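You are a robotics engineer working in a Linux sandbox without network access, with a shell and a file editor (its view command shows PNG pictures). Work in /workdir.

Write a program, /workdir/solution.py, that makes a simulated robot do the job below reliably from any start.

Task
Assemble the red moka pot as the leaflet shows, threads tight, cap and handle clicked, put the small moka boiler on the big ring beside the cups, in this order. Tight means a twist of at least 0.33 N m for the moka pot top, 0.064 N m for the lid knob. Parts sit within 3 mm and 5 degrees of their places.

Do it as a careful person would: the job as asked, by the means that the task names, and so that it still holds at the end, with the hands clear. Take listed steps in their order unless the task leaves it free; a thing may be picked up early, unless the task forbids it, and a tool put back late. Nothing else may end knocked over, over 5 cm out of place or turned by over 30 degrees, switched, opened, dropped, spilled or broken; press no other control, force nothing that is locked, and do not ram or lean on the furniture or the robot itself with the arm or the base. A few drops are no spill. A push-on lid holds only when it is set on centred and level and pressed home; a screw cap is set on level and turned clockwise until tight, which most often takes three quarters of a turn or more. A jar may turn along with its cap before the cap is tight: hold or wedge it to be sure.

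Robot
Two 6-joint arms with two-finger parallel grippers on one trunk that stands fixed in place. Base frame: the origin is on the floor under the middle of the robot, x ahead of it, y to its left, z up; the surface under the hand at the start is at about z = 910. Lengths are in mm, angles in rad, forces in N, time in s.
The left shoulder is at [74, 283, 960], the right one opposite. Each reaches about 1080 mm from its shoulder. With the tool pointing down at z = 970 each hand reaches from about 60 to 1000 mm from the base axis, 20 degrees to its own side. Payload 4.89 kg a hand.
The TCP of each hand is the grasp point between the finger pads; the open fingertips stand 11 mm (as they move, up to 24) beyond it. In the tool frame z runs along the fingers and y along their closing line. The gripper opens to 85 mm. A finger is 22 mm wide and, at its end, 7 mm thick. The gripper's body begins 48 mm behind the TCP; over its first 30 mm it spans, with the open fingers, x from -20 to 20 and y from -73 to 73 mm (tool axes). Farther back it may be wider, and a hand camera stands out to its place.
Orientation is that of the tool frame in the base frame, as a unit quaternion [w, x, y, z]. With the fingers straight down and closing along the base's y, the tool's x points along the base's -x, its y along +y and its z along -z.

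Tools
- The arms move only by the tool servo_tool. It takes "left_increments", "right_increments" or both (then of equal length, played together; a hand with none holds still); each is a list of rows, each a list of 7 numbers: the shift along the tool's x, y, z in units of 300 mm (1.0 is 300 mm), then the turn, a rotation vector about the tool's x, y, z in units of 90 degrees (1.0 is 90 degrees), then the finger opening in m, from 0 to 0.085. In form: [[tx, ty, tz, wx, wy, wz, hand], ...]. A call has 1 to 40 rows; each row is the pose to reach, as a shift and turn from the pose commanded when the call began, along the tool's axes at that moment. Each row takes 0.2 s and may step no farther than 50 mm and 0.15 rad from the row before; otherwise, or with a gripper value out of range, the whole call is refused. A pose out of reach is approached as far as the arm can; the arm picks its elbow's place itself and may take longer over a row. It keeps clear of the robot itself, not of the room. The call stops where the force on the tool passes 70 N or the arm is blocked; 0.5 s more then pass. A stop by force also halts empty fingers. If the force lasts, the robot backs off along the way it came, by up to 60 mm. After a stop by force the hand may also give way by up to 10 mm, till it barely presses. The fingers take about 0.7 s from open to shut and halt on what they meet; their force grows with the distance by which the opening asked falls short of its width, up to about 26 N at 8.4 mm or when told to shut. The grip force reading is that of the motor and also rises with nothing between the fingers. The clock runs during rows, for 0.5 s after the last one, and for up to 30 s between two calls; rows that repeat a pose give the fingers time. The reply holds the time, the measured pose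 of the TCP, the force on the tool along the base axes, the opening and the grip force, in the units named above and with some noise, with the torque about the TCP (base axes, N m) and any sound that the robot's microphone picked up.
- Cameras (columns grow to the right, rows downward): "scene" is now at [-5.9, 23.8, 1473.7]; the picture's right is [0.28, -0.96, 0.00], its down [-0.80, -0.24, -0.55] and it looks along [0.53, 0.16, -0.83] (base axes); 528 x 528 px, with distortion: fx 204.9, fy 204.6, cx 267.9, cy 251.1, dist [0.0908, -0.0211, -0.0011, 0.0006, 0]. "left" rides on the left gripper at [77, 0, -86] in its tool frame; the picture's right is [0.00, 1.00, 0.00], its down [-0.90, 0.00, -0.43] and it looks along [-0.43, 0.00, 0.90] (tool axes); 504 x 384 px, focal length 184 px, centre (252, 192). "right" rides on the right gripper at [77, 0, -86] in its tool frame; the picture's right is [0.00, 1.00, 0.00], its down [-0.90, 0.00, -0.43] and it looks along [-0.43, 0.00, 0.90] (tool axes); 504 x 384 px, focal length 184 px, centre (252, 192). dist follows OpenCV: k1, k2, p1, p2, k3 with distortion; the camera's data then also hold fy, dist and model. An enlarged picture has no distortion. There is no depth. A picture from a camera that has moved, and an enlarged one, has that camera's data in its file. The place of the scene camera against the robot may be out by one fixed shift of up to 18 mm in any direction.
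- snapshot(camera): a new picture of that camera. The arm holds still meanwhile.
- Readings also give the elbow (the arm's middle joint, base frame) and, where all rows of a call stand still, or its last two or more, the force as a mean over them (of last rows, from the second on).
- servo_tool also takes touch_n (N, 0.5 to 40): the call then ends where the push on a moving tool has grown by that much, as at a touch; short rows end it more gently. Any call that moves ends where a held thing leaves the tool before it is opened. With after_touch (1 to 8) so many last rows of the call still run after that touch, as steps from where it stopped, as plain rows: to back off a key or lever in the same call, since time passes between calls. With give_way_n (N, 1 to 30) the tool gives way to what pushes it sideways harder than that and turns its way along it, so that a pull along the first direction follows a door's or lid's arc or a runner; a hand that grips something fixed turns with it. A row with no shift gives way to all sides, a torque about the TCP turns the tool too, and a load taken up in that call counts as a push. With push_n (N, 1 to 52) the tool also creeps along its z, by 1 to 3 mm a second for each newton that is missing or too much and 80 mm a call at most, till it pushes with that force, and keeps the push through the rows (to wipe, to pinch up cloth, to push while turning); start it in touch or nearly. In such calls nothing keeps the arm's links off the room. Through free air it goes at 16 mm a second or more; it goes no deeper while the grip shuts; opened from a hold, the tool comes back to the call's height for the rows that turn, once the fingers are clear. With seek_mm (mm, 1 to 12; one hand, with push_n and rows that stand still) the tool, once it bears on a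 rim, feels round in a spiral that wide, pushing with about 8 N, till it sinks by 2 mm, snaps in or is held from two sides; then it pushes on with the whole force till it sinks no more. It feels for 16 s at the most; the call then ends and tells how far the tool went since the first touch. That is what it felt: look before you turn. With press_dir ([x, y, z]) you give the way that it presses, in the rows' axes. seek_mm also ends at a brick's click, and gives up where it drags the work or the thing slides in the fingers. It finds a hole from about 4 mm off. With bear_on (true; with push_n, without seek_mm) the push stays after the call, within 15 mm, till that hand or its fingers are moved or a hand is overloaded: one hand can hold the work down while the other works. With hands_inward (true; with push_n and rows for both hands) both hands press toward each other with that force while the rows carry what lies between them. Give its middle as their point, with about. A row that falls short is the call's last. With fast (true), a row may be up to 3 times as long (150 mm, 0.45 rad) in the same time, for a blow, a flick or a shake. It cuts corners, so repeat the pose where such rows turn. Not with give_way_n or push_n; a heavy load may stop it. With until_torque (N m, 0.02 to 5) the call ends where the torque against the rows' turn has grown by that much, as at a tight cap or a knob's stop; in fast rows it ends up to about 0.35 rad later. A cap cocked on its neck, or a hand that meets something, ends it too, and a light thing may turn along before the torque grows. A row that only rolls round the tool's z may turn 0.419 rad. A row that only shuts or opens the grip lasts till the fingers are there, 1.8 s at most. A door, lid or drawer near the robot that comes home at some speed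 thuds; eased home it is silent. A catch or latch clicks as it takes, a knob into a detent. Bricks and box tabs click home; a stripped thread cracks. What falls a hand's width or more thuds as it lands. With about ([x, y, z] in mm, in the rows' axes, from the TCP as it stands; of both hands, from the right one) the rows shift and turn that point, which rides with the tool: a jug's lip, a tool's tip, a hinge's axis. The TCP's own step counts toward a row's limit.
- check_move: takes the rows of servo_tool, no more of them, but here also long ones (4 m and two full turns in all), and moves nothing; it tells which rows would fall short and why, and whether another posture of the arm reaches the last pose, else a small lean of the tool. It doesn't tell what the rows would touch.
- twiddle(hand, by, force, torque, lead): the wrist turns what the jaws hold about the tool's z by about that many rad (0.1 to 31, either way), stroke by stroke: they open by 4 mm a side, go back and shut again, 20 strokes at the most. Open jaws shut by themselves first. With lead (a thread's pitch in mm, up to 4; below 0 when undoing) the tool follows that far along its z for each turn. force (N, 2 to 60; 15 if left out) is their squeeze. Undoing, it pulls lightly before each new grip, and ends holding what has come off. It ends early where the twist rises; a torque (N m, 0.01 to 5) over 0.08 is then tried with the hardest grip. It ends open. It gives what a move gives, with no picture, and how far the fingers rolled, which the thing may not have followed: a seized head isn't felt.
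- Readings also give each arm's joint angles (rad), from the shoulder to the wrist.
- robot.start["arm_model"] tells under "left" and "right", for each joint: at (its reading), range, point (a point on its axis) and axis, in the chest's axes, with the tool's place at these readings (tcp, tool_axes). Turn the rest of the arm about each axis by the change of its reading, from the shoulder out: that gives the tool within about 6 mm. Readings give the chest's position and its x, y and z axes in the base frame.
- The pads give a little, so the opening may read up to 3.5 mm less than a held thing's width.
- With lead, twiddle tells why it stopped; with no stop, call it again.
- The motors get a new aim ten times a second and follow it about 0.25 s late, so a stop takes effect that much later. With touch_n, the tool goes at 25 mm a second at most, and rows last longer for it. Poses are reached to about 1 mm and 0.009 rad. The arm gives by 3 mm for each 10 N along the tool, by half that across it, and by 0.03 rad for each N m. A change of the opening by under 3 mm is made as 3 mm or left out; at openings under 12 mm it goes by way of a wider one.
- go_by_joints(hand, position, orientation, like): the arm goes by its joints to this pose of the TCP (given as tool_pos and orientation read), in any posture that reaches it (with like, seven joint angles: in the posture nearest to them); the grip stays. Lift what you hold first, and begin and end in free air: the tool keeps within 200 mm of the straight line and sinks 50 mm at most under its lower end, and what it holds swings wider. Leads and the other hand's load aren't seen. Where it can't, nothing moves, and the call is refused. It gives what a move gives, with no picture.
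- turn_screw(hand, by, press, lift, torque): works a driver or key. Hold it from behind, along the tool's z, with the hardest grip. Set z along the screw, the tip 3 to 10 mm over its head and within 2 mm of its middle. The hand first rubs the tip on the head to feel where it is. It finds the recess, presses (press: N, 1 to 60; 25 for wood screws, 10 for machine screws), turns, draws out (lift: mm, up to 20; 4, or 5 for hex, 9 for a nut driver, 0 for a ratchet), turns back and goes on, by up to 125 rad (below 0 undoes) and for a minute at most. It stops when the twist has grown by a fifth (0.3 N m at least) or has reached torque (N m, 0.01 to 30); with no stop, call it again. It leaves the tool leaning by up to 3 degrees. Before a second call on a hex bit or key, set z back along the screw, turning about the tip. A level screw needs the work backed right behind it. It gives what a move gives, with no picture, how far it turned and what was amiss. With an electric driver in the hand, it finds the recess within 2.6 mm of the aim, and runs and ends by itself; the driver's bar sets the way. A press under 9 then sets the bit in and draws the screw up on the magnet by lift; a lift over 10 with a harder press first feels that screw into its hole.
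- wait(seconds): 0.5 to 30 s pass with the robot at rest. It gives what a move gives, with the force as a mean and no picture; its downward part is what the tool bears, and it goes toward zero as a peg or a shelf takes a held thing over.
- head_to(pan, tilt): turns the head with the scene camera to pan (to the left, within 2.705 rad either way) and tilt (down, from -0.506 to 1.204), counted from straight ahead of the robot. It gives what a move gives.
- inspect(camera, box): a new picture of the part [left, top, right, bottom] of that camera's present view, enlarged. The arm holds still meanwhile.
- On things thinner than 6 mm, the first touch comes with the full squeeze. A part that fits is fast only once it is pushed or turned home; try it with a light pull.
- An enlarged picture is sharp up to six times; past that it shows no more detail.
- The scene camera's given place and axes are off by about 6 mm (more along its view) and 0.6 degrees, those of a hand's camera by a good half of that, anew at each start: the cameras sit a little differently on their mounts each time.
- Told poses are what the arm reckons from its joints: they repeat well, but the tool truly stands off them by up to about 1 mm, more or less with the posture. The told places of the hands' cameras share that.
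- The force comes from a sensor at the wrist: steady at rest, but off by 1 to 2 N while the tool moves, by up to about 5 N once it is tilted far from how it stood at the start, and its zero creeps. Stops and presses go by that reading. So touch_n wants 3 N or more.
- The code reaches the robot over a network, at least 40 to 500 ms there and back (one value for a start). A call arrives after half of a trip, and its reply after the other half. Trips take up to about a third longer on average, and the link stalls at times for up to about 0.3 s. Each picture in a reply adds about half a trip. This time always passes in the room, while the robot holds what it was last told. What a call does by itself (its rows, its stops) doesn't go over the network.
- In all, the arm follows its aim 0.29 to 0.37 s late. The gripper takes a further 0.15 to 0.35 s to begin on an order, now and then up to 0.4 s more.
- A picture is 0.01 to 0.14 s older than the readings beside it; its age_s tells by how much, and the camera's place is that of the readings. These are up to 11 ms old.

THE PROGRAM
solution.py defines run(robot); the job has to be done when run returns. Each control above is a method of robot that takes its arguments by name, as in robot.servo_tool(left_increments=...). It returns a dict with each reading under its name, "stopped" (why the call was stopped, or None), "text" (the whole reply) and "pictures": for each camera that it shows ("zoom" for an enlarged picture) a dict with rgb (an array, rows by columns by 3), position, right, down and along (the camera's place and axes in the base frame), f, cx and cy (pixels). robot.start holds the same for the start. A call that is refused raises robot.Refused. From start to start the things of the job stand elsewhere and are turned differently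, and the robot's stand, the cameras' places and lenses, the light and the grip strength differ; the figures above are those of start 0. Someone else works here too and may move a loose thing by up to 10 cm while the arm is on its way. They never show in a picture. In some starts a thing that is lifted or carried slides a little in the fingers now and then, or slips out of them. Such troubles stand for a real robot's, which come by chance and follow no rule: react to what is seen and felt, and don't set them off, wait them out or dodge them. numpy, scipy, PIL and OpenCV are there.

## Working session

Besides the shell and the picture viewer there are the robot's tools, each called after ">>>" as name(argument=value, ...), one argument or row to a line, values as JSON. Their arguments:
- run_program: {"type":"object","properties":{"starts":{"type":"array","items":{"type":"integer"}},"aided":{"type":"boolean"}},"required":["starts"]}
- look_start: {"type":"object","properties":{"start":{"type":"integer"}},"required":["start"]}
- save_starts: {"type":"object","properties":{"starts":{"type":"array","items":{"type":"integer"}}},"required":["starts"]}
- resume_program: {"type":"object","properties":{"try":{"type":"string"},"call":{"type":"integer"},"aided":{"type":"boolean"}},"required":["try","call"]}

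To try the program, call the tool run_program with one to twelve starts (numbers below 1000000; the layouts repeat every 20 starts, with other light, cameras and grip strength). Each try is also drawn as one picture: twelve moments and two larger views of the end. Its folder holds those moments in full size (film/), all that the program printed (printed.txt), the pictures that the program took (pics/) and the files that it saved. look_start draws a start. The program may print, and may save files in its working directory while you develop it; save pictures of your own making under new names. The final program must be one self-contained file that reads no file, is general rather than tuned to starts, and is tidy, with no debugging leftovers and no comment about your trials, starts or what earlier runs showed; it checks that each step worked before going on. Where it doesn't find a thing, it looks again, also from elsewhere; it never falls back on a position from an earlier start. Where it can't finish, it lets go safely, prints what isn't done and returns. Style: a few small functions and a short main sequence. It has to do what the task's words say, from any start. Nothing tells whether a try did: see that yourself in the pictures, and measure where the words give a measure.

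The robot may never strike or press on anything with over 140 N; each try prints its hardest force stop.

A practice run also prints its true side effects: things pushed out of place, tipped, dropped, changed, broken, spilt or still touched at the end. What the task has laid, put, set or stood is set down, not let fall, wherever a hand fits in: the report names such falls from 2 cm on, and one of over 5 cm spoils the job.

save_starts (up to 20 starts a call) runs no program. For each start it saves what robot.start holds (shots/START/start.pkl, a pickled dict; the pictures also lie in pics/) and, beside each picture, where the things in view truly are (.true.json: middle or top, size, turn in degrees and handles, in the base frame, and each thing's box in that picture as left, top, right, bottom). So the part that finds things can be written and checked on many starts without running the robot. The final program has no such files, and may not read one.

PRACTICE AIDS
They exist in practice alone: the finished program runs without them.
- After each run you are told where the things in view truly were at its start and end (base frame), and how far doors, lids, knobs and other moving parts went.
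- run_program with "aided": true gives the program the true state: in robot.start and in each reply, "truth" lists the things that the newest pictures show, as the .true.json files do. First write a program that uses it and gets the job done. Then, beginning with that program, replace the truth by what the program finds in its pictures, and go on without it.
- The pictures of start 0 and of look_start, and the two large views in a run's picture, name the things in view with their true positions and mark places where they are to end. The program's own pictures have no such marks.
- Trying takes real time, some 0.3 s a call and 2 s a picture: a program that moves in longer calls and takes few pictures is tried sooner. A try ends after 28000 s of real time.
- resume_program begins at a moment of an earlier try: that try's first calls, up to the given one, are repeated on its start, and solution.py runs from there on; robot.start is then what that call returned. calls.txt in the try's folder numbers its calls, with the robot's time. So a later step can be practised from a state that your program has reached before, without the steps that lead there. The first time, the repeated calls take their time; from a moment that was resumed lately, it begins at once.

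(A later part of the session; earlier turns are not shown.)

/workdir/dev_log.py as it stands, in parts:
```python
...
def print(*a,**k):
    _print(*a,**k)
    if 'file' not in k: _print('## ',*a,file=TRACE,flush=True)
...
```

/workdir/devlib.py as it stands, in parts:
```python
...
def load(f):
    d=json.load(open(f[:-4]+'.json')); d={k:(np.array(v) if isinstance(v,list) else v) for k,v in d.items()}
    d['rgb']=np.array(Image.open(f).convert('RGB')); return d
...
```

>>> run_program(
  starts=[29,31,33,34,17,18,19,20],
  aided=true,
)

```text
start 29: the program ran to its end; ended at 1191 s after 704 calls; force stops 0; side effects: none; picture: runs/041_start29/film.png
truly, at the start (base frame, mm): small moka boiler middle [606.0, 157.0, 939.0], turned -89.0 degrees; moka pot funnel middle [669.0, 511.0, 936.0], turned -82.0 degrees; sieve insert middle [638.0, 352.0, 926.0], turned 17.0 degrees; coffee pad middle [494.0, 201.0, 916.0], turned -83.0 degrees; rubber gasket middle [495.0, 425.0, 929.0], turned -90.0 degrees; filter disc middle [495.0, 325.0, 928.0], turned -90.0 degrees; moka pot lid middle [489.0, 124.0, 922.0], turned 91.0 degrees; moka pot top middle [673.0, 26.0, 956.0], turned 169.0 degrees; splash cap middle [464.0, 59.0, 918.0], turned -99.0 degrees; moka pot handle middle [506.0, -64.0, 926.0], turned -91.0 degrees; lid knob middle [571.0, 77.0, 920.0], turned 88.0 degrees; big ring beside the cups top [845.0, -145.0, 912.0], turned -90.0 degrees; long beech board middle [540.0, 375.0, 924.0], turned -90.0 degrees; short beech board middle [558.0, -79.0, 914.0], turned -91.0 degrees; saucer middle [780.0, 310.0, 918.0], turned -90.0 degrees; saucer middle [800.0, 450.0, 918.0], turned -90.0 degrees
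truly, at the end (base frame, mm): small moka boiler middle [847.0, -145.0, 941.0], turned 100.0 degrees; moka pot funnel middle [845.0, -145.0, 946.0], turned 77.0 degrees; sieve insert middle [845.0, -145.0, 960.0], turned -171.0 degrees; coffee pad middle [845.0, -145.0, 961.0], turned 44.0 degrees; rubber gasket middle [844.0, -145.0, 972.0], turned 99.0 degrees; filter disc middle [844.0, -145.0, 974.0], turned 65.0 degrees; moka pot lid middle [845.0, -145.0, 1045.0], turned 138.0 degrees; moka pot top middle [841.0, -144.0, 999.0], turned 165.0 degrees; splash cap middle [845.0, -145.0, 1022.0], turned 155.0 degrees; moka pot handle middle [795.0, -131.0, 1004.0], turned 164.0 degrees; lid knob middle [845.0, -145.0, 1058.0], turned -12.0 degrees; big ring beside the cups top [845.0, -145.0, 912.0], turned -90.0 degrees; moka pot leaflet middle [558.0, -454.0, 1043.0], turned -98.0 degrees; long beech board middle [540.0, 375.0, 924.0], turned -90.0 degrees
truly, parts that move: oven mode dial turns from 0 (shut) to 270 (open) degrees: 0 at the start, 0 to 0 on the way, 0 at the end; swing-top jar lid turns from 0 (shut) to 192 (open) degrees: 192 at the start, 192 to 192 on the way, 192 at the end; espresso maker lid turns from 0 (shut) to 108 (open) degrees: -0 at the start, -0 to -0 on the way, -0 at the end; kitchen scale tare button slides from 0 (shut) to 2 (open) mm: -0 at the start, -0 to -0 on the way, -0 at the end; top cutlery unit drawer slides from 0 (shut) to 475 (open) mm: 0 at the start, 0 to 0 on the way, 0 at the end; pantry cupboard drawer slides from 0 (shut) to 475 (open) mm: 0 at the start, 0 to 0 on the way, 0 at the end
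Trouble: the fingers do not close on the thing as they should
Trouble: the knob is not where it was seen
Trouble: the right arm cannot look at [ 845. -144. 1022.]
Trouble: the right arm cannot look at [ 845. -144. 1022.]
The moka pot is assembled and stands on the ring.
real 1815 cpu 372

start 31: the program ran to its end; ended at 981 s after 595 calls; force stops 0; side effects: none; picture: runs/041_start31/film.png
truly, at the start (base frame, mm): small moka boiler middle [529.0, 50.0, 939.0], turned -34.0 degrees; moka pot funnel middle [440.0, 430.0, 936.0], turned -102.0 degrees; sieve insert middle [597.0, 432.0, 918.0], turned -180.0 degrees; coffee pad middle [622.0, 153.0, 916.0], turned 15.0 degrees; rubber gasket middle [431.0, 304.0, 929.0], turned -90.0 degrees; filter disc middle [432.0, 204.0, 928.0], turned -90.0 degrees; moka pot lid middle [502.0, -258.0, 930.0], turned -12.0 degrees; moka pot top middle [582.0, -88.0, 957.0], turned -174.0 degrees; splash cap middle [382.0, -85.0, 918.0], turned 104.0 degrees; moka pot handle middle [437.0, -161.0, 926.0], turned -90.0 degrees; lid knob middle [369.0, -176.0, 920.0], turned 124.0 degrees; big ring beside the cups top [795.0, -245.0, 912.0], turned -90.0 degrees; long beech board middle [476.0, 255.0, 924.0], turned -90.0 degrees; saucer middle [730.0, 210.0, 918.0], turned -90.0 degrees; espresso cup middle [695.0, 30.0, 938.0], turned 150.0 degrees; saucer middle [750.0, 350.0, 918.0], turned -90.0 degrees
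truly, at the end (base frame, mm): small moka boiler middle [795.0, -242.0, 941.0], turned 170.0 degrees; moka pot funnel middle [795.0, -245.0, 946.0], turned 102.0 degrees; sieve insert middle [794.0, -244.0, 960.0], turned -53.0 degrees; coffee pad middle [794.0, -245.0, 961.0], turned -124.0 degrees; rubber gasket middle [795.0, -245.0, 972.0], turned 112.0 degrees; filter disc middle [795.0, -245.0, 974.0], turned 171.0 degrees; moka pot lid middle [794.0, -245.0, 1045.0], turned 38.0 degrees; moka pot top middle [791.0, -245.0, 999.0], turned 180.0 degrees; splash cap middle [795.0, -245.0, 1022.0], turned 149.0 degrees; moka pot handle middle [742.0, -244.0, 1004.0], turned 179.0 degrees; lid knob middle [794.0, -245.0, 1058.0], turned 69.0 degrees; big ring beside the cups top [795.0, -245.0, 912.0], turned -90.0 degrees; moka pot leaflet middle [514.0, -539.0, 1043.0], turned -98.0 degrees
truly, parts that move: oven mode dial turns from 0 (shut) to 270 (open) degrees: 0 at the start, 0 to 0 on the way, 0 at the end; swing-top jar lid turns from 0 (shut) to 192 (open) degrees: 192 at the start, 192 to 192 on the way, 192 at the end; espresso maker lid turns from 0 (shut) to 108 (open) degrees: -0 at the start, -0 to -0 on the way, -0 at the end; rear left ring knob turns from 0 (shut) to 285 (open) degrees: 0 at the start, 0 to 0 on the way, 0 at the end; kitchen scale tare button slides from 0 (shut) to 2 (open) mm: -0 at the start, -0 to -0 on the way, -0 at the end; pantry cupboard drawer slides from 0 (shut) to 475 (open) mm: 0 at the start, 0 to 0 on the way, 0 at the end; top cutlery unit drawer slides from 0 (shut) to 475 (open) mm: 0 at the start, 0 to 0 on the way, 0 at the end
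The moka pot is assembled and stands on the ring.
real 1650 cpu 262

start 33: the program ran to its end; ended at 1016 s after 618 calls; force stops 0; side effects: none; picture: runs/041_start33/film.png
truly, at the start (base frame, mm): small moka boiler middle [614.0, 118.0, 939.0], turned -31.0 degrees; moka pot funnel middle [693.0, 560.0, 936.0], turned 6.0 degrees; sieve insert middle [551.0, 249.0, 924.0], turned 154.0 degrees; coffee pad middle [633.0, 213.0, 916.0], turned -62.0 degrees; rubber gasket middle [543.0, 439.0, 929.0], turned -90.0 degrees; filter disc middle [542.0, 339.0, 928.0], turned -90.0 degrees; moka pot lid middle [488.0, -139.0, 928.0], turned 107.0 degrees; moka pot top middle [698.0, 5.0, 957.0], turned 81.0 degrees; splash cap middle [525.0, 113.0, 918.0], turned -109.0 degrees; moka pot handle middle [540.0, -62.0, 926.0], turned -88.0 degrees; lid knob middle [529.0, 155.0, 920.0], turned 87.0 degrees; big ring beside the cups top [895.0, -145.0, 912.0], turned -90.0 degrees; long beech board middle [587.0, 389.0, 924.0], turned -90.0 degrees; short beech board middle [593.0, -74.0, 914.0], turned -88.0 degrees; saucer middle [830.0, 310.0, 918.0], turned -90.0 degrees; oven mode dial middle [475.0, -180.0, 802.0], turned to 0.0 degrees (shut 0.0, open 270.0)
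truly, at the end (base frame, mm): small moka boiler middle [895.0, -145.0, 941.0], turned -54.0 degrees; moka pot funnel middle [896.0, -144.0, 946.0], turned -48.0 degrees; sieve insert middle [896.0, -143.0, 960.0], turned 145.0 degrees; coffee pad middle [895.0, -143.0, 961.0], turned -13.0 degrees; rubber gasket middle [896.0, -145.0, 972.0], turned -115.0 degrees; filter disc middle [896.0, -144.0, 974.0], turned -57.0 degrees; moka pot lid middle [895.0, -144.0, 1045.0], turned 66.0 degrees; moka pot top middle [893.0, -143.0, 999.0], turned 179.0 degrees; splash cap middle [897.0, -144.0, 1022.0], turned 28.0 degrees; moka pot handle middle [844.0, -142.0, 1004.0], turned 178.0 degrees; lid knob middle [895.0, -144.0, 1058.0], turned -57.0 degrees; big ring beside the cups top [895.0, -145.0, 912.0], turned -90.0 degrees; moka pot leaflet middle [598.0, -460.0, 1043.0], turned -98.0 degrees
truly, parts that move: oven mode dial turns from 0 (shut) to 270 (open) degrees: 0 at the start, 0 to 0 on the way, 0 at the end; swing-top jar lid turns from 0 (shut) to 192 (open) degrees: 192 at the start, 192 to 192 on the way, 192 at the end; espresso maker lid turns from 0 (shut) to 108 (open) degrees: -0 at the start, -0 to -0 on the way, -0 at the end; kitchen scale tare button slides from 0 (shut) to 2 (open) mm: -0 at the start, -0 to -0 on the way, -0 at the end; top cutlery unit drawer slides from 0 (shut) to 475 (open) mm: 0 at the start, 0 to 0 on the way, 0 at the end; pantry cupboard drawer slides from 0 (shut) to 475 (open) mm: 0 at the start, 0 to 0 on the way, 0 at the end; oven temperature dial turns from 0 (shut) to 260 (open) degrees: 0 at the start, 0 to 0 on the way, 0 at the end
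Trouble: the load has touched something on the way
The moka pot is assembled and stands on the ring.
real 1629 cpu 255

start 34: the program ran to its end; ended at 1557 s after 750 calls; force stops 0; side effects: none; picture: runs/041_start34/film.png
truly, at the start (base frame, mm): small moka boiler middle [661.0, -44.0, 939.0], turned -133.0 degrees; moka pot funnel middle [725.0, 257.0, 936.0], turned 125.0 degrees; sieve insert middle [638.0, 376.0, 918.0], turned -163.0 degrees; coffee pad middle [616.0, -180.0, 924.0], turned -96.0 degrees; rubber gasket middle [543.0, 219.0, 929.0], turned -93.0 degrees; filter disc middle [538.0, 120.0, 928.0], turned -93.0 degrees; moka pot lid middle [690.0, -327.0, 930.0], turned -35.0 degrees; moka pot top middle [537.0, -81.0, 950.0], turned -37.0 degrees; splash cap middle [533.0, -188.0, 926.0], turned -55.0 degrees; moka pot handle middle [550.0, -262.0, 926.0], turned -91.0 degrees; lid knob middle [564.0, -381.0, 928.0], turned -169.0 degrees; big ring beside the cups top [895.0, -345.0, 912.0], turned -90.0 degrees; short beech board middle [602.0, -277.0, 914.0], turned -91.0 degrees; moka pot leaflet middle [602.0, -636.0, 1043.0], turned -99.0 degrees; oven mode dial middle [475.0, -380.0, 802.0], turned to 0.0 degrees (shut 0.0, open 270.0); long beech board middle [586.0, 167.0, 924.0], turned -93.0 degrees
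truly, at the end (base frame, mm): small moka boiler middle [892.0, -345.0, 941.0], turned -93.0 degrees; moka pot funnel middle [895.0, -346.0, 946.0], turned 164.0 degrees; sieve insert middle [895.0, -346.0, 960.0], turned -125.0 degrees; coffee pad middle [894.0, -346.0, 961.0], turned -25.0 degrees; rubber gasket middle [896.0, -346.0, 972.0], turned -55.0 degrees; filter disc middle [895.0, -347.0, 974.0], turned -84.0 degrees; moka pot lid middle [894.0, -346.0, 1045.0], turned 42.0 degrees; moka pot top middle [890.0, -346.0, 999.0], turned 180.0 degrees; splash cap middle [894.0, -346.0, 1022.0], turned -12.0 degrees; moka pot handle middle [842.0, -345.0, 1004.0], turned 179.0 degrees; lid knob middle [894.0, -346.0, 1058.0], turned 105.0 degrees; big ring beside the cups top [895.0, -345.0, 912.0], turned -90.0 degrees; moka pot leaflet middle [602.0, -636.0, 1043.0], turned -99.0 degrees
truly, parts that move: oven mode dial turns from 0 (shut) to 270 (open) degrees: 0 at the start, 0 to 0 on the way, 0 at the end; top cutlery unit drawer slides from 0 (shut) to 475 (open) mm: 0 at the start, 0 to 0 on the way, 0 at the end; swing-top jar lid turns from 0 (shut) to 192 (open) degrees: 192 at the start, 192 to 192 on the way, 192 at the end; kitchen scale tare button slides from 0 (shut) to 2 (open) mm: -0 at the start, -0 to -0 on the way, -0 at the end; pantry cupboard drawer slides from 0 (shut) to 475 (open) mm: 0 at the start, 0 to 0 on the way, 0 at the end
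Trouble: the fingers do not close on the thing as they should
Trouble: the filter disc does not sit right
Trouble: the right arm cannot look at [ 895. -346. 1022.]
Trouble: the right arm cannot look at [ 895. -346. 1022.]
Trouble: the right arm cannot look at [ 896. -346. 1022.]
Trouble: the right arm cannot look at [ 895. -346. 1022.]
Trouble: the right arm cannot look at [ 895. -345. 1022.]
Trouble: the right arm cannot look at [ 895. -346. 1022.]
Not done: standing the pot on the ring
real 2011 cpu 362

start 17: the program ran to its end; ended at 1127 s after 637 calls; force stops 0; side effects: none; picture: runs/041_start17/film.png
truly, at the start (base frame, mm): small moka boiler middle [659.0, 17.0, 939.0], turned 93.0 degrees; moka pot funnel middle [702.0, 436.0, 936.0], turned 17.0 degrees; sieve insert middle [529.0, 76.0, 923.0], turned 121.0 degrees; coffee pad middle [565.0, 341.0, 924.0], turned -39.0 degrees; rubber gasket middle [595.0, 269.0, 929.0], turned -93.0 degrees; filter disc middle [589.0, 170.0, 928.0], turned -93.0 degrees; moka pot lid middle [666.0, -200.0, 930.0], turned -177.0 degrees; moka pot top middle [554.0, -18.0, 950.0], turned 96.0 degrees; splash cap middle [481.0, -179.0, 918.0], turned 102.0 degrees; moka pot handle middle [537.0, -211.0, 926.0], turned -90.0 degrees; lid knob middle [722.0, -100.0, 920.0], turned -55.0 degrees; big ring beside the cups top [895.0, -295.0, 912.0], turned -90.0 degrees; short beech board middle [590.0, -225.0, 914.0], turned -90.0 degrees; long beech board middle [637.0, 217.0, 924.0], turned -93.0 degrees; saucer middle [830.0, 160.0, 918.0], turned -90.0 degrees; oven mode dial middle [475.0, -330.0, 802.0], turned to 0.0 degrees (shut 0.0, open 270.0)
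truly, at the end (base frame, mm): small moka boiler middle [895.0, -293.0, 941.0], turned -152.0 degrees; moka pot funnel middle [896.0, -295.0, 946.0], turned 116.0 degrees; sieve insert middle [895.0, -295.0, 960.0], turned -33.0 degrees; coffee pad middle [895.0, -295.0, 961.0], turned 90.0 degrees; rubber gasket middle [896.0, -294.0, 972.0], turned 21.0 degrees; filter disc middle [896.0, -295.0, 974.0], turned 5.0 degrees; moka pot lid middle [896.0, -296.0, 1045.0], turned 5.0 degrees; moka pot top middle [897.0, -291.0, 999.0], turned 74.0 degrees; splash cap middle [896.0, -295.0, 1022.0], turned -4.0 degrees; moka pot handle middle [910.0, -245.0, 1004.0], turned 74.0 degrees; lid knob middle [896.0, -296.0, 1058.0], turned 159.0 degrees; big ring beside the cups top [895.0, -295.0, 912.0], turned -90.0 degrees; moka pot leaflet middle [604.0, -583.0, 1043.0], turned -100.0 degrees
truly, parts that move: oven mode dial turns from 0 (shut) to 270 (open) degrees: 0 at the start, 0 to 0 on the way, 0 at the end; top cutlery unit drawer slides from 0 (shut) to 475 (open) mm: 0 at the start, 0 to 0 on the way, 0 at the end; swing-top jar lid turns from 0 (shut) to 192 (open) degrees: 192 at the start, 192 to 192 on the way, 192 at the end; kitchen scale tare button slides from 0 (shut) to 2 (open) mm: -0 at the start, -0 to -0 on the way, -0 at the end; pantry cupboard drawer slides from 0 (shut) to 475 (open) mm: 0 at the start, 0 to 0 on the way, 0 at the end; espresso maker lid turns from 0 (shut) to 108 (open) degrees: -0 at the start, -0 to -0 on the way, -0 at the end
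Trouble: the pot is not in the middle of the ring
The moka pot is assembled and stands on the ring.
real 1713 cpu 300

start 18: the program ran to its end; ended at 1156 s after 647 calls; force stops 0; side effects: none; picture: runs/041_start18/film.png
truly, at the start (base frame, mm): small moka boiler middle [628.0, 105.0, 939.0], turned -31.0 degrees; moka pot funnel middle [670.0, 209.0, 936.0], turned 101.0 degrees; sieve insert middle [479.0, 434.0, 926.0], turned -92.0 degrees; coffee pad middle [465.0, 166.0, 921.0], turned -173.0 degrees; rubber gasket middle [467.0, 359.0, 929.0], turned -90.0 degrees; filter disc middle [466.0, 259.0, 928.0], turned -90.0 degrees; moka pot lid middle [640.0, -186.0, 929.0], turned -70.0 degrees; moka pot top middle [464.0, 74.0, 950.0], turned -32.0 degrees; splash cap middle [459.0, -59.0, 926.0], turned 158.0 degrees; moka pot handle middle [487.0, -111.0, 926.0], turned -90.0 degrees; lid knob middle [557.0, -227.0, 928.0], turned -45.0 degrees; big ring beside the cups top [845.0, -195.0, 912.0], turned -90.0 degrees; short beech board middle [540.0, -125.0, 914.0], turned -90.0 degrees; long beech board middle [512.0, 309.0, 924.0], turned -90.0 degrees; moka pot leaflet middle [556.0, -497.0, 1043.0], turned -96.0 degrees; saucer middle [780.0, 260.0, 918.0], turned -90.0 degrees
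truly, at the end (base frame, mm): small moka boiler middle [846.0, -197.0, 941.0], turned 11.0 degrees; moka pot funnel middle [846.0, -194.0, 946.0], turned 142.0 degrees; sieve insert middle [846.0, -194.0, 960.0], turned -154.0 degrees; coffee pad middle [846.0, -195.0, 961.0], turned -59.0 degrees; rubber gasket middle [846.0, -194.0, 972.0], turned -49.0 degrees; filter disc middle [846.0, -195.0, 974.0], turned -8.0 degrees; moka pot lid middle [844.0, -195.0, 1045.0], turned 122.0 degrees; moka pot top middle [841.0, -195.0, 999.0], turned -179.0 degrees; splash cap middle [845.0, -195.0, 1022.0], turned 68.0 degrees; moka pot handle middle [793.0, -195.0, 1004.0], turned -179.0 degrees; lid knob middle [844.0, -195.0, 1058.0], turned -152.0 degrees; big ring beside the cups top [845.0, -195.0, 912.0], turned -90.0 degrees; moka pot leaflet middle [557.0, -493.0, 1043.0], turned -93.0 degrees
truly, parts that move: oven mode dial turns from 0 (shut) to 270 (open) degrees: 0 at the start, 0 to 0 on the way, 0 at the end; swing-top jar lid turns from 0 (shut) to 192 (open) degrees: 192 at the start, 192 to 192 on the way, 192 at the end; espresso maker lid turns from 0 (shut) to 108 (open) degrees: -0 at the start, -0 to -0 on the way, -0 at the end; kitchen scale tare button slides from 0 (shut) to 2 (open) mm: -0 at the start, -0 to -0 on the way, -0 at the end; top cutlery unit drawer slides from 0 (shut) to 475 (open) mm: 0 at the start, 0 to 0 on the way, 0 at the end; pantry cupboard drawer slides from 0 (shut) to 475 (open) mm: 0 at the start, 0 to 0 on the way, 0 at the end; oven temperature dial turns from 0 (shut) to 260 (open) degrees: 0 at the start, 0 to 0 on the way, 0 at the end
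slip knob [ 558. -227.  933.] REAL
Trouble: the thing has slipped out of the fingers
The moka pot is assembled and stands on the ring.
real 1693 cpu 267

start 19: the program ran to its end; ended at 1029 s after 600 calls; force stops 0; side effects: none; picture: runs/041_start19/film.png
truly, at the start (base frame, mm): small moka boiler middle [519.0, 34.0, 939.0], turned -167.0 degrees; moka pot funnel middle [517.0, 413.0, 936.0], turned 42.0 degrees; sieve insert middle [391.0, 98.0, 926.0], turned 104.0 degrees; coffee pad middle [571.0, 182.0, 916.0], turned 38.0 degrees; rubber gasket middle [395.0, 275.0, 929.0], turned -90.0 degrees; filter disc middle [395.0, 175.0, 928.0], turned -90.0 degrees; moka pot lid middle [575.0, -298.0, 924.0], turned 67.0 degrees; moka pot top middle [377.0, -29.0, 950.0], turned -93.0 degrees; splash cap middle [354.0, -111.0, 926.0], turned 87.0 degrees; moka pot handle middle [374.0, -204.0, 926.0], turned -84.0 degrees; lid knob middle [474.0, -56.0, 920.0], turned -29.0 degrees; big ring beside the cups top [745.0, -295.0, 912.0], turned -90.0 degrees; long beech board middle [440.0, 225.0, 924.0], turned -90.0 degrees; short beech board middle [428.0, -212.0, 914.0], turned -84.0 degrees; saucer middle [680.0, 160.0, 918.0], turned -90.0 degrees; espresso cup middle [645.0, -20.0, 938.0], turned 150.0 degrees
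truly, at the end (base frame, mm): small moka boiler middle [745.0, -296.0, 941.0], turned -51.0 degrees; moka pot funnel middle [746.0, -295.0, 946.0], turned 157.0 degrees; sieve insert middle [746.0, -295.0, 960.0], turned 159.0 degrees; coffee pad middle [746.0, -295.0, 961.0], turned 171.0 degrees; rubber gasket middle [746.0, -294.0, 972.0], turned 21.0 degrees; filter disc middle [747.0, -295.0, 974.0], turned 23.0 degrees; moka pot lid middle [746.0, -294.0, 1045.0], turned 21.0 degrees; moka pot top middle [743.0, -291.0, 999.0], turned 135.0 degrees; splash cap middle [746.0, -294.0, 1022.0], turned -34.0 degrees; moka pot handle middle [709.0, -257.0, 1004.0], turned 135.0 degrees; lid knob middle [746.0, -294.0, 1058.0], turned 178.0 degrees; big ring beside the cups top [745.0, -295.0, 912.0], turned -90.0 degrees; moka pot leaflet middle [449.0, -585.0, 1043.0], turned -98.0 degrees
truly, parts that move: espresso maker lid turns from 0 (shut) to 108 (open) degrees: -0 at the start, -0 to -0 on the way, -0 at the end; swing-top jar lid turns from 0 (shut) to 192 (open) degrees: 192 at the start, 192 to 192 on the way, 192 at the end; rear left ring knob turns from 0 (shut) to 285 (open) degrees: 0 at the start, 0 to 0 on the way, 0 at the end; front left ring knob turns from 0 (shut) to 285 (open) degrees: 0 at the start, 0 to 0 on the way, 0 at the end; kitchen scale tare button slides from 0 (shut) to 2 (open) mm: -0 at the start, -0 to -0 on the way, -0 at the end; pantry cupboard drawer slides from 0 (shut) to 475 (open) mm: 0 at the start, 0 to 0 on the way, 0 at the end; top cutlery unit drawer slides from 0 (shut) to 475 (open) mm: 0 at the start, 0 to 0 on the way, 0 at the end; oven mode dial turns from 0 (shut) to 270 (open) degrees: 0 at the start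, 0 to 0 on the way, 0 at the end
The moka pot is assembled and stands on the ring.
real 1644 cpu 259

start 20: the program ran to its end; ended at 1113 s after 596 calls; force stops 0; side effects: none; picture: runs/041_start20/film.png
truly, at the start (base frame, mm): small moka boiler middle [510.0, 81.0, 939.0], turned -110.0 degrees; moka pot funnel middle [510.0, 247.0, 944.0], turned -165.0 degrees; sieve insert middle [381.0, 521.0, 918.0], turned 60.0 degrees; coffee pad middle [558.0, 404.0, 921.0], turned -91.0 degrees; rubber gasket middle [406.0, 381.0, 929.0], turned -90.0 degrees; filter disc middle [406.0, 281.0, 928.0], turned -90.0 degrees; moka pot lid middle [520.0, -54.0, 930.0], turned -67.0 degrees; moka pot top middle [371.0, 111.0, 950.0], turned -161.0 degrees; splash cap middle [378.0, -41.0, 926.0], turned 20.0 degrees; moka pot handle middle [406.0, -89.0, 926.0], turned -86.0 degrees; lid knob middle [458.0, -157.0, 928.0], turned -13.0 degrees; big ring beside the cups top [745.0, -195.0, 912.0], turned -90.0 degrees; long beech board middle [451.0, 331.0, 924.0], turned -90.0 degrees; saucer middle [680.0, 260.0, 918.0], turned -90.0 degrees; saucer middle [700.0, 400.0, 918.0], turned -90.0 degrees; kitchen scale tare button middle [664.0, 535.0, 929.0], slid to -0.0 (shut 0.0, open 2.0)
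truly, at the end (base frame, mm): small moka boiler middle [747.0, -196.0, 941.0], turned 66.0 degrees; moka pot funnel middle [745.0, -195.0, 946.0], turned 9.0 degrees; sieve insert middle [745.0, -195.0, 960.0], turned -95.0 degrees; coffee pad middle [746.0, -196.0, 961.0], turned 118.0 degrees; rubber gasket middle [745.0, -196.0, 972.0], turned 85.0 degrees; filter disc middle [746.0, -196.0, 974.0], turned 38.0 degrees; moka pot lid middle [745.0, -195.0, 1045.0], turned -110.0 degrees; moka pot top middle [741.0, -195.0, 999.0], turned 180.0 degrees; splash cap middle [745.0, -195.0, 1022.0], turned 6.0 degrees; moka pot handle middle [692.0, -195.0, 1004.0], turned 180.0 degrees; lid knob middle [745.0, -195.0, 1058.0], turned -128.0 degrees; big ring beside the cups top [745.0, -195.0, 912.0], turned -90.0 degrees; moka pot leaflet middle [441.0, -502.0, 1043.0], turned -98.0 degrees; kitchen scale tare button middle [664.0, 535.0, 929.0], slid to -0.0 (shut 0.0, open 2.0); long beech board middle [451.0, 331.0, 924.0], turned -90.0 degrees
truly, parts that move: kitchen scale tare button slides from 0 (shut) to 2 (open) mm: -0 at the start, -0 to -0 on the way, -0 at the end; espresso maker lid turns from 0 (shut) to 108 (open) degrees: -0 at the start, -0 to -0 on the way, -0 at the end; swing-top jar lid turns from 0 (shut) to 192 (open) degrees: 192 at the start, 192 to 192 on the way, 192 at the end; rear left ring knob turns from 0 (shut) to 285 (open) degrees: 0 at the start, 0 to 0 on the way, 0 at the end; top cutlery unit drawer slides from 0 (shut) to 475 (open) mm: 0 at the start, 0 to 0 on the way, 0 at the end; pantry cupboard drawer slides from 0 (shut) to 475 (open) mm: 0 at the start, 0 to 0 on the way, 0 at the end; oven mode dial turns from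 0 (shut) to 270 (open) degrees: 0 at the start, 0 to 0 on the way, 0 at the end
The moka pot is assembled and stands on the ring.
real 1659 cpu 241
```

```bash
cd /workdir; for s in 29 34; do echo == $s; grep -n -B7 "Trouble: the fingers do not close\|Trouble: the filter" runs/041_start$s/trace.txt | cut -c1-200; done; echo == 33;  grep -B14 "Trouble: the load" runs/041_start33/trace.txt | cut -c1-170; echo == 17; grep -B16 "Trouble: the pot is not in" runs/041_start17/trace.txt | cut -c1-200; grep -h "measure_ring" runs/041*/trace.txt | cut -c1-100; grep -l "hardest press" runs/041*/trace.txt
```

```text
== 29
675-470 inspect left 118
676-  # locate knob 0.40 at [571.7  78.  909.4] d [-0.  0. -0.] rot [ 0. -0.  0.] tilt 0.4 yaw -0 true [571.0, 77.0] foot 909.5 tilt 0 yaw 88.0
677-471 722.7 l 2  [568.6, 67.3, 985.5] F [0.1, 0.0, 0.4] T [0.0, 0.02, 0.0] g 36.0 0.1 J6 1.768 
678-472 724.8 l 7 touch_n=4 [570.1, 73.1, 951.7] F [-0.2, -0.1, 0.4] T [0.01, 0.0, -0.01] g 36.0 0.0 J6 1.758 
679-473 726.4 l 5 touch_n=4 [570.7, 74.4, 943.7] F [-0.3, 0.2, 0.6] T [-0.05, -0.02, -0.02] g 35.6 0.1 J6 1.756 
680-474 727.8 l 1  [570.6, 74.4, 943.7] F [-0.2, 0.2, 0.7] T [-0.05, 0.0, -0.02] g 13.7 0.0 J6 1.756 
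681-475 729.0 l 1  [570.6, 74.4, 943.7] F [-0.5, 0.1, 0.8] T [-0.04, -0.04, -0.02] g 35.6 0.1 J6 1.756 
682:##  Trouble: the fingers do not close on the thing as they should
== 34
174-124 inspect left 46
175-  # locate coffee pad 0.57 at [ 615.8 -179.   917.9] d [-0.1  0.  -0. ] rot [-0.2 -0.1 -0. ] tilt 0.1 yaw -0 true [616.0, -180.0] foot 917.5 tilt 0 yaw -96.0
176-125 256.9 l 2  [615.9, -179.2, 990.8] F [-0.7, 0.2, 0.8] T [-0.03, -0.09, 0.01] g 49.2 0.2 J6 0.133 
177-126 259.3 l 7 touch_n=4 [615.8, -179.4, 956.4] F [-1.3, -0.2, 0.8] T [0.05, -0.18, 0.02] g 49.2 0.1 J6 0.133 
178-127 261.4 l 5 touch_n=4 [615.9, -178.3, 948.9] F [-0.7, -0.3, 1.1] T [0.05, -0.11, 0.02] g 49.2 0.0 J6 0.133 
179-128 263.9 l 1  [615.8, -178.7, 948.8] F [0.0, -0.2, 1.1] T [0.04, 0.0, 0.01] g 42.3 0.1 J6 0.133 
180-129 265.3 l 1  [615.8, -178.7, 948.9] F [-0.2, -0.2, 1.3] T [0.04, -0.02, 0.0] g 48.9 0.0 J6 0.133 
181:##  Trouble: the fingers do not close on the thing as they should
--
316-  # > see_on_pot filter disc real 855 cpu 161
317-219 418.4 l 2  [660.8, -46.5, 1016.0] F [-0.6, -0.1, 0.1] T [0.03, -0.09, -0.01] g 58.8 0.0 J6 0.487 
318-220 420.2 l 4  [666.3, -117.1, 1048.0] F [-1.2, 0.4, 0.2] T [-0.03, -0.16, 0.01] g 58.8 0.1 J6 0.56 
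319-221 inspect left 72
320-222 423.4 l 7  [772.5, 30.9, 1058.7] F [-0.8, -0.3, 0.8] T [0.05, -0.13, 0.01] g 58.8 0.0 J6 0.335 
321-223 inspect left 73
322-  # fit_on_pot filter disc 0.59 at [661.2 -47.9 967.6] d [-0.5 -2.4 -2.8] rot [-1.4 -0.3  0. ] tilt 1.4 yaw 0 true [662.0, -47.0] foot 970.5 tilt 0 yaw -123.0
323:##  Trouble: the filter disc does not sit right
== 33
573 913.0 r 1  [614.7, 120.2, 1025.0] F [-0.4, -1.7, 0.7] T [0.13, -0.02, 0.07] g 67.3 33.4 J6 0.641 
574 914.3 r 3  [614.8, 120.6, 1032.0] F [-0.1, -1.1, -4.8] T [0.13, -0.03, 0.05] g 67.3 33.8 J6 0.641 
575 inspect right 128
  # check_hold pot 0.40 at [618.4 119.8 916.4] d [-1.4 -0.3  0. ] rot [ 0.  -0.4  0.3] tilt 0.3 yaw 179 true [615.0, 119.0] foot 917.0 tilt 0 yaw -54.0
  # check_hold pot 0.40 at [618.4 119.8 916.4] d [-1.4 -0.3  0. ] rot [ 0.  -0.4  0.3] tilt 0.3 yaw 179 true [615.0, 119.0] foot 917.0 tilt 0 yaw -54.0
  # > set_down right  real 1469 cpu 225
576 916.3 r 1 touch_n=5 [615.5, 120.6, 1032.7] F [-0.2, -1.1, -4.7] T [0.17, -0.03, 0.05] g 67.3 33.4 J6 0.641 
577 918.6 r 8 touch_n=5 [640.1, 96.1, 1038.9] F [-0.7, -0.8, -5.0] T [0.11, -0.09, 0.05] g 67.3 33.5 J6 0.595 
578 920.7 r 7 touch_n=5 [665.3, 72.4, 1039.1] F [-0.2, -0.7, -4.3] T [0.11, -0.03, 0.03] g 67.3 33.7 J6 0.55 
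579 922.6 r 7 touch_n=5 [676.0, 62.6, 1041.7] F [-0.5, -1.9, 1.2] T [-0.02, -0.08, 0.06] g 67.3 33.8 J6 0.524 stopped in row 5 (right hand): the force on the tool changed
580 923.6 r 23 touch_n=4 [675.7, 62.1, 1041.8] F [-0.3, -1.6, -1.6] T [0.06, 0.0, 0.06] g 67.3 33.4 J6 0.522 stopped in row 2 (right hand): the force on the tool changed 
  # release pot foot [679.3  61.  926.2] tilt 0.4
581 925.0 r 1  [675.7, 63.0, 1042.0] F [-0.3, 0.3, -0.2] T [0.11, -0.04, 0.04] g 77.0 0.8 J6 0.524 
582 926.9 r 6  [663.5, 62.6, 1111.2] F [0.3, -0.7, -0.7] T [0.12, 0.03, 0.05] g 77.0 0.1 J6 0.531 
##  Trouble: the load has touched something on the way
== 17
  # check_hold pot 0.40 at [ 897.2 -295.4  922.1] d [-0.4  1.3  0.2] rot [ 0.  -0.7 -0.2] tilt 0.8 yaw 75 true [895.0, -291.0] foot 922.0 tilt 1 yaw -151.0
600 1012.3 r 2  [893.5, -297.6, 1035.6] F [-1.3, -0.7, -4.1] T [0.06, -0.17, -0.04] g 67.3 29.8 J6 1.763 
601 1014.4 r 23 touch_n=4 [894.5, -297.3, 1028.6] F [-0.9, -1.0, -2.8] T [0.08, -0.14, -0.03] g 67.3 29.8 J6 1.763 stopped in row 7 (right hand): the force on the tool changed by as much as was asked;
  # release pot foot [ 896.6 -294.1  912.4] tilt 0.2
602 1015.6 r 1  [894.5, -297.2, 1028.6] F [-0.8, -0.6, -0.7] T [0.08, -0.12, -0.04] g 77.0 0.1 J6 1.763 
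603 1017.6 r 6  [889.9, -310.0, 1097.0] F [-0.8, -0.9, -0.7] T [0.13, -0.11, -0.04] g 77.0 0.0 J6 1.747 
604 1019.3 r 4  [818.8, -269.7, 1118.0] F [0.1, -1.1, -0.4] T [0.15, 0.01, -0.03] g 77.0 0.1 J6 1.848 
605 inspect right 132
606 1022.2 r 9  [740.2, -391.4, 1218.6] F [-0.7, 0.2, -0.4] T [-0.03, -0.11, -0.02] g 77.0 0.0 J6 1.67 
607 inspect right 133
  # fit_anyhow pot 0.36 at [ 896.4 -290.2  913.1] d [-0.2  3.9  0.7] rot [ 1.2 -0.1 -0. ] tilt 1.2 yaw 75 true [894.0, -290.0] foot 912.0 tilt 0 yaw -152.0
  # fit_anyhow pot 0.36 at [ 896.4 -290.2  913.1] d [ 0. -0. -0.] rot [-0.  -0.  -0.2] tilt 1.2 yaw 75 true [894.0, -290.0] foot 912.0 tilt 0 yaw -152.0
  # fit_anyhow pot 0.36 at [ 896.4 -290.1  913.1] d [-0.2  4.   0.7] rot [ 1.2 -0.1 -0. ] tilt 1.2 yaw 75 true [894.0, -290.0] foot 912.0 tilt 0 yaw -152.0
  # fit_anyhow pot 0.36 at [ 896.4 -290.2  913.1] d [-0.1 -0.   0. ] rot [-0.  0. -0.] tilt 1.2 yaw 75 true [894.0, -290.0] foot 912.0 tilt 0 yaw -152.0
  # fit_anyhow pot 0.36 at [ 896.4 -290.2  913.1] d [-0.4 -0.1  0. ] rot [-0.   0.1  0. ] tilt 1.2 yaw 75 true [894.0, -290.0] foot 912.0 tilt 0 yaw -152.0
  # fit_anyhow pot 0.36 at [ 896.5 -290.2  913.1] d [ 0.  0. -0.] rot [-0.  -0.  -0.4] tilt 1.2 yaw 75 true [894.0, -290.0] foot 912.0 tilt 0 yaw -152.0
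##  Trouble: the pot is not in the middle of the ring
  # measure_ring ring 0.57 at [ 896.4 -294.3  912.8] d [-0.9 -0.1  1.1] rot [0. 0. 0.] tilt 0.0 yaw 
  # measure_ring ring 0.40 at [ 896.2 -294.3  913. ] d [-0.3 -0.   0.1] rot [0. 0. 0.] tilt 0.0 yaw 
  # measure_ring ring 0.46 at [ 844.1 -195.9  912.8] d [-1.5 -0.1  0.6] rot [0. 0. 0.] tilt 0.0 yaw 
  # measure_ring ring 0.47 at [ 745.5 -293.6  912.1] d [0.8 0.6 0.3] rot [0. 0. 0.] tilt 0.0 yaw 0 
  # measure_ring ring 0.51 at [ 745.  -195.4  912.2] d [-1.   0.1  0.9] rot [0. 0. 0.] tilt 0.0 yaw 
  # measure_ring ring 0.51 at [ 845.2 -144.   913.7] d [-1.7 -0.5  1.2] rot [0. 0. 0.] tilt 0.0 yaw 
  # measure_ring ring 0.36 at [ 845.3 -144.   913.7] d [ 0.1 -0.  -0.1] rot [0. 0. 0.] tilt 0.0 yaw 
  # measure_ring ring 0.36 at [ 845.1 -143.8  913.6] d [-0.1  0.2 -0.2] rot [0. 0. 0.] tilt 0.0 yaw 
  # measure_ring ring 0.58 at [ 794.5 -244.4  912.3] d [-0.9  0.2  1.1] rot [0. 0. 0.] tilt 0.0 yaw 
  # measure_ring ring 0.57 at [ 895.  -345.4  912.5] d [-1.5 -0.   1. ] rot [0. 0. 0.] tilt 0.0 yaw 
  # measure_ring ring 0.38 at [ 895.  -345.5  912.6] d [ 0.  -0.1  0.1] rot [0. 0. 0.] tilt 0.0 yaw 
  # measure_ring ring 0.37 at [ 895.1 -345.5  912.7] d [0.1 0.  0.1] rot [0. 0. 0.] tilt 0.0 yaw 0 
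  # measure_ring ring 0.39 at [ 895.1 -345.6  912.6] d [-0.  -0.1 -0.1] rot [0. 0. 0.] tilt 0.0 yaw 
  # measure_ring ring 0.37 at [ 895.1 -345.4  912.3] d [-0.   0.2 -0.2] rot [0. 0. 0.] tilt 0.0 yaw 
  # measure_ring ring 0.38 at [ 895.2 -345.5  912.6] d [ 0.1 -0.   0.3] rot [0. 0. 0.] tilt 0.0 yaw 
```

```bash
cd /workdir; ls runs/041_start18 runs/041_start18/pics | head -20; grep -A12 "Trouble: the load" runs/041_start33/trace.txt | grep "#" | cut -c1-200 | head -8;  grep -A14 "Trouble: the filter" runs/041_start34/trace.txt | grep "#" | cut -c1-200 | head -8; python3 - <<'E'
import json,glob
last=None
for f in sorted(glob.glob('/workdir/runs/041_start18/pics/*.true.json')):
    d=json.load(open(f)); d=d['things'] if isinstance(d,dict) else d
    for t in d:
        if 'leaflet' in t['name']:
            k=(t['centre'],t['yaw'])
            if k!=last: print(f[-30:],k)
            last=k
E
```

```text
runs/041_start18:
calls.txt
film
film.png
log.pkl
pics
printed.txt
solution.py
state_cap.pkl
state_clear_hands.pkl
state_coffeepad.pkl
state_filterdisc.pkl
state_funnel.pkl
state_g.pkl
state_gasket.pkl
state_handle.pkl
state_knob.pkl
state_lid.pkl
state_sieve.pkl
state_top.pkl
##  Trouble: the load has touched something on the way
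  # > carry real 1490 cpu 225
  # > take pot  right  real 1491 cpu 225
  # fit_anyhow pot 0.09 at [670.3  85.9 927.2] d [-9.  24.9  1. ] rot [ 9.2  5.4 -0. ] tilt 10.4 yaw 179 true [673.0, 68.0] foot 914.0 tilt 8 yaw -56.0
  # fit_anyhow pot 0.09 at [669.8  86.9 927.4] d [-0.6  1.   0.3] rot [0.4 0.1 0.6] tilt 10.8 yaw -180 true [673.0, 68.0] foot 914.0 tilt 8 yaw -56.0
  # fit_anyhow pot 0.20 at [676.4  66.2 916.8] d [-2.9  5.2 -9.4] rot [-6.7 -0.4  0.1] tilt 7.1 yaw 179 true [673.0, 68.0] foot 914.0 tilt 8 yaw -56.0
  # fit_anyhow pot 0.38 at [676.3  66.  913. ] d [-0.1 -0.2 -3.8] rot [-1.1 -0.1 -0.4] tilt 8.2 yaw 179 true [673.0, 68.0] foot 914.0 tilt 8 yaw -56.0
##  Trouble: the filter disc does not sit right
  # > install filter disc real 862 cpu 161
  # > look_for filter disc real 862 cpu 161
  # > see_on_pot filter disc real 862 cpu 161
  # fit_on_pot filter disc 0.56 at [661.2 -47.9 967.6] d [-0.5 -2.4 -2.8] rot [-1.5 -0.1  0. ] tilt 1.5 yaw 0 true [662.0, -47.0] foot 970.5 tilt 0 yaw -123.0
  # fit_on_pot filter disc 0.56 at [661.2 -47.8 967.6] d [ -0.5  -2.4 -10.8] rot [-1.4 -0.1  0. ] tilt 1.4 yaw 0 true [662.0, -47.0] foot 970.5 tilt 0 yaw -123.0
  # fit_on_pot filter disc 0.52 at [661.7 -46.7 970.1] d [ 0.5 -2.  -8.5] rot [-19.9 -12.7  -0.8] tilt 1.3 yaw -1 true [662.0, -47.0] foot 970.5 tilt 0 yaw -123.0
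  # fit_on_pot filter disc 0.56 at [661.2 -47.9 967.6] d [ -0.9  -1.6 -11. ] rot [18.4 11.3 -0.7] tilt 1.5 yaw -1 true [662.0, -47.0] foot 970.5 tilt 0 yaw -123.0
```

```bash
cd /workdir; awk '/# >/{t=$0} $3=="r"{ if (match($0,/\[[-0-9., ]+\]/)) {s=substr($0,RSTART+1,RLENGTH-2); split(s,a,", "); if (a[2]<-170 && a[3]<1200) {if(t!=p){print t;p=t}; print} } }' runs/041_start18/trace.txt | cut -c1-150 | head -60; python3 -c "
import pickle,numpy as np
S=pickle.load(open('runs/041_start18/state_funnel.pkl','rb')); p,R=S['things'][13]; print(p,np.degrees(np.arctan2(R[1,0],R[0,0])))"
```

```text
  # > take handle  right  real 1110 cpu 181
371 622.8 r 21  [543.7, -178.4, 1014.2] F [0.9, -0.2, 0.0] T [0.01, 0.12, 0.0] g 25.1 0.1 J6 0.202 
  # > look_for knob real 1309 cpu 208
483 822.7 r 19  [638.1, -177.8, 1149.7] F [0.5, -0.7, 0.3] T [0.1, 0.07, 0.0] g 25.7 0.1 J6 0.18 
485 824.7 r 4  [538.4, -178.2, 1149.9] F [1.0, 0.2, -0.1] T [-0.02, 0.16, -0.02] g 25.7 0.1 J6 0.215 
487 827.1 r 6  [538.6, -276.9, 1150.2] F [0.4, 0.0, 0.0] T [0.01, 0.06, 0.0] g 25.7 0.0 J6 0.017 
490 831.2 r 7  [637.4, -276.2, 1149.6] F [0.7, -0.1, 0.1] T [0.02, 0.1, -0.01] g 35.1 7.3 J6 0.016 
  # > see_on_counter knob   real 1320 cpu 209
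493 839.9 r 8  [505.0, -357.2, 1130.1] F [0.8, -0.4, 0.3] T [0.07, 0.12, -0.01] g 35.1 7.3 J6 -0.164 
495 841.7 r 3  [504.9, -357.1, 1184.9] F [-0.2, -0.7, -0.3] T [0.09, -0.02, -0.03] g 35.1 6.8 J6 -0.164 
  # > carry real 1552 cpu 234
609 1063.3 r 19  [831.2, -286.4, 1028.9] F [0.4, -0.4, 0.4] T [0.06, 0.05, -0.01] g 35.1 7.2 J6 -0.002 
  # > set_down right  real 1610 cpu 248
637 1122.5 r 7 touch_n=5 [844.2, -195.3, 1038.8] F [-0.3, -0.2, -4.5] T [0.04, -0.05, -0.01] g 66.4 32.5 J6 0.12 
639 1125.0 r 2  [844.3, -195.3, 1036.7] F [0.3, -0.7, -4.0] T [0.11, 0.03, -0.01] g 66.4 32.6 J6 0.11 
640 1127.4 r 23 touch_n=4 [843.9, -194.8, 1028.8] F [-0.3, -1.2, -2.9] T [0.15, -0.04, -0.02] g 66.4 32.9 J6 0.11 stopped in row 7 (right hand): the f
641 1128.8 r 1  [843.9, -194.8, 1028.9] F [-0.1, -0.9, 0.1] T [0.12, -0.01, -0.02] g 77.5 0.1 J6 0.11 
642 1130.8 r 6  [844.3, -194.8, 1097.4] F [-0.1, -0.8, -0.4] T [0.13, -0.02, -0.02] g 77.5 0.1 J6 0.11 
643 1132.1 r 2  [843.1, -196.1, 1108.9] F [-0.3, -0.1, 0.2] T [0.04, -0.04, -0.01] g 77.5 0.1 J6 0.11 
645 1134.1 r 4  [839.7, -277.6, 1116.9] F [-0.3, -0.4, -0.5] T [0.06, -0.04, -0.01] g 77.5 0.1 J6 0.009 
[ 478.77867733 -272.63946684  910.        ] -5.729577951308232
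```

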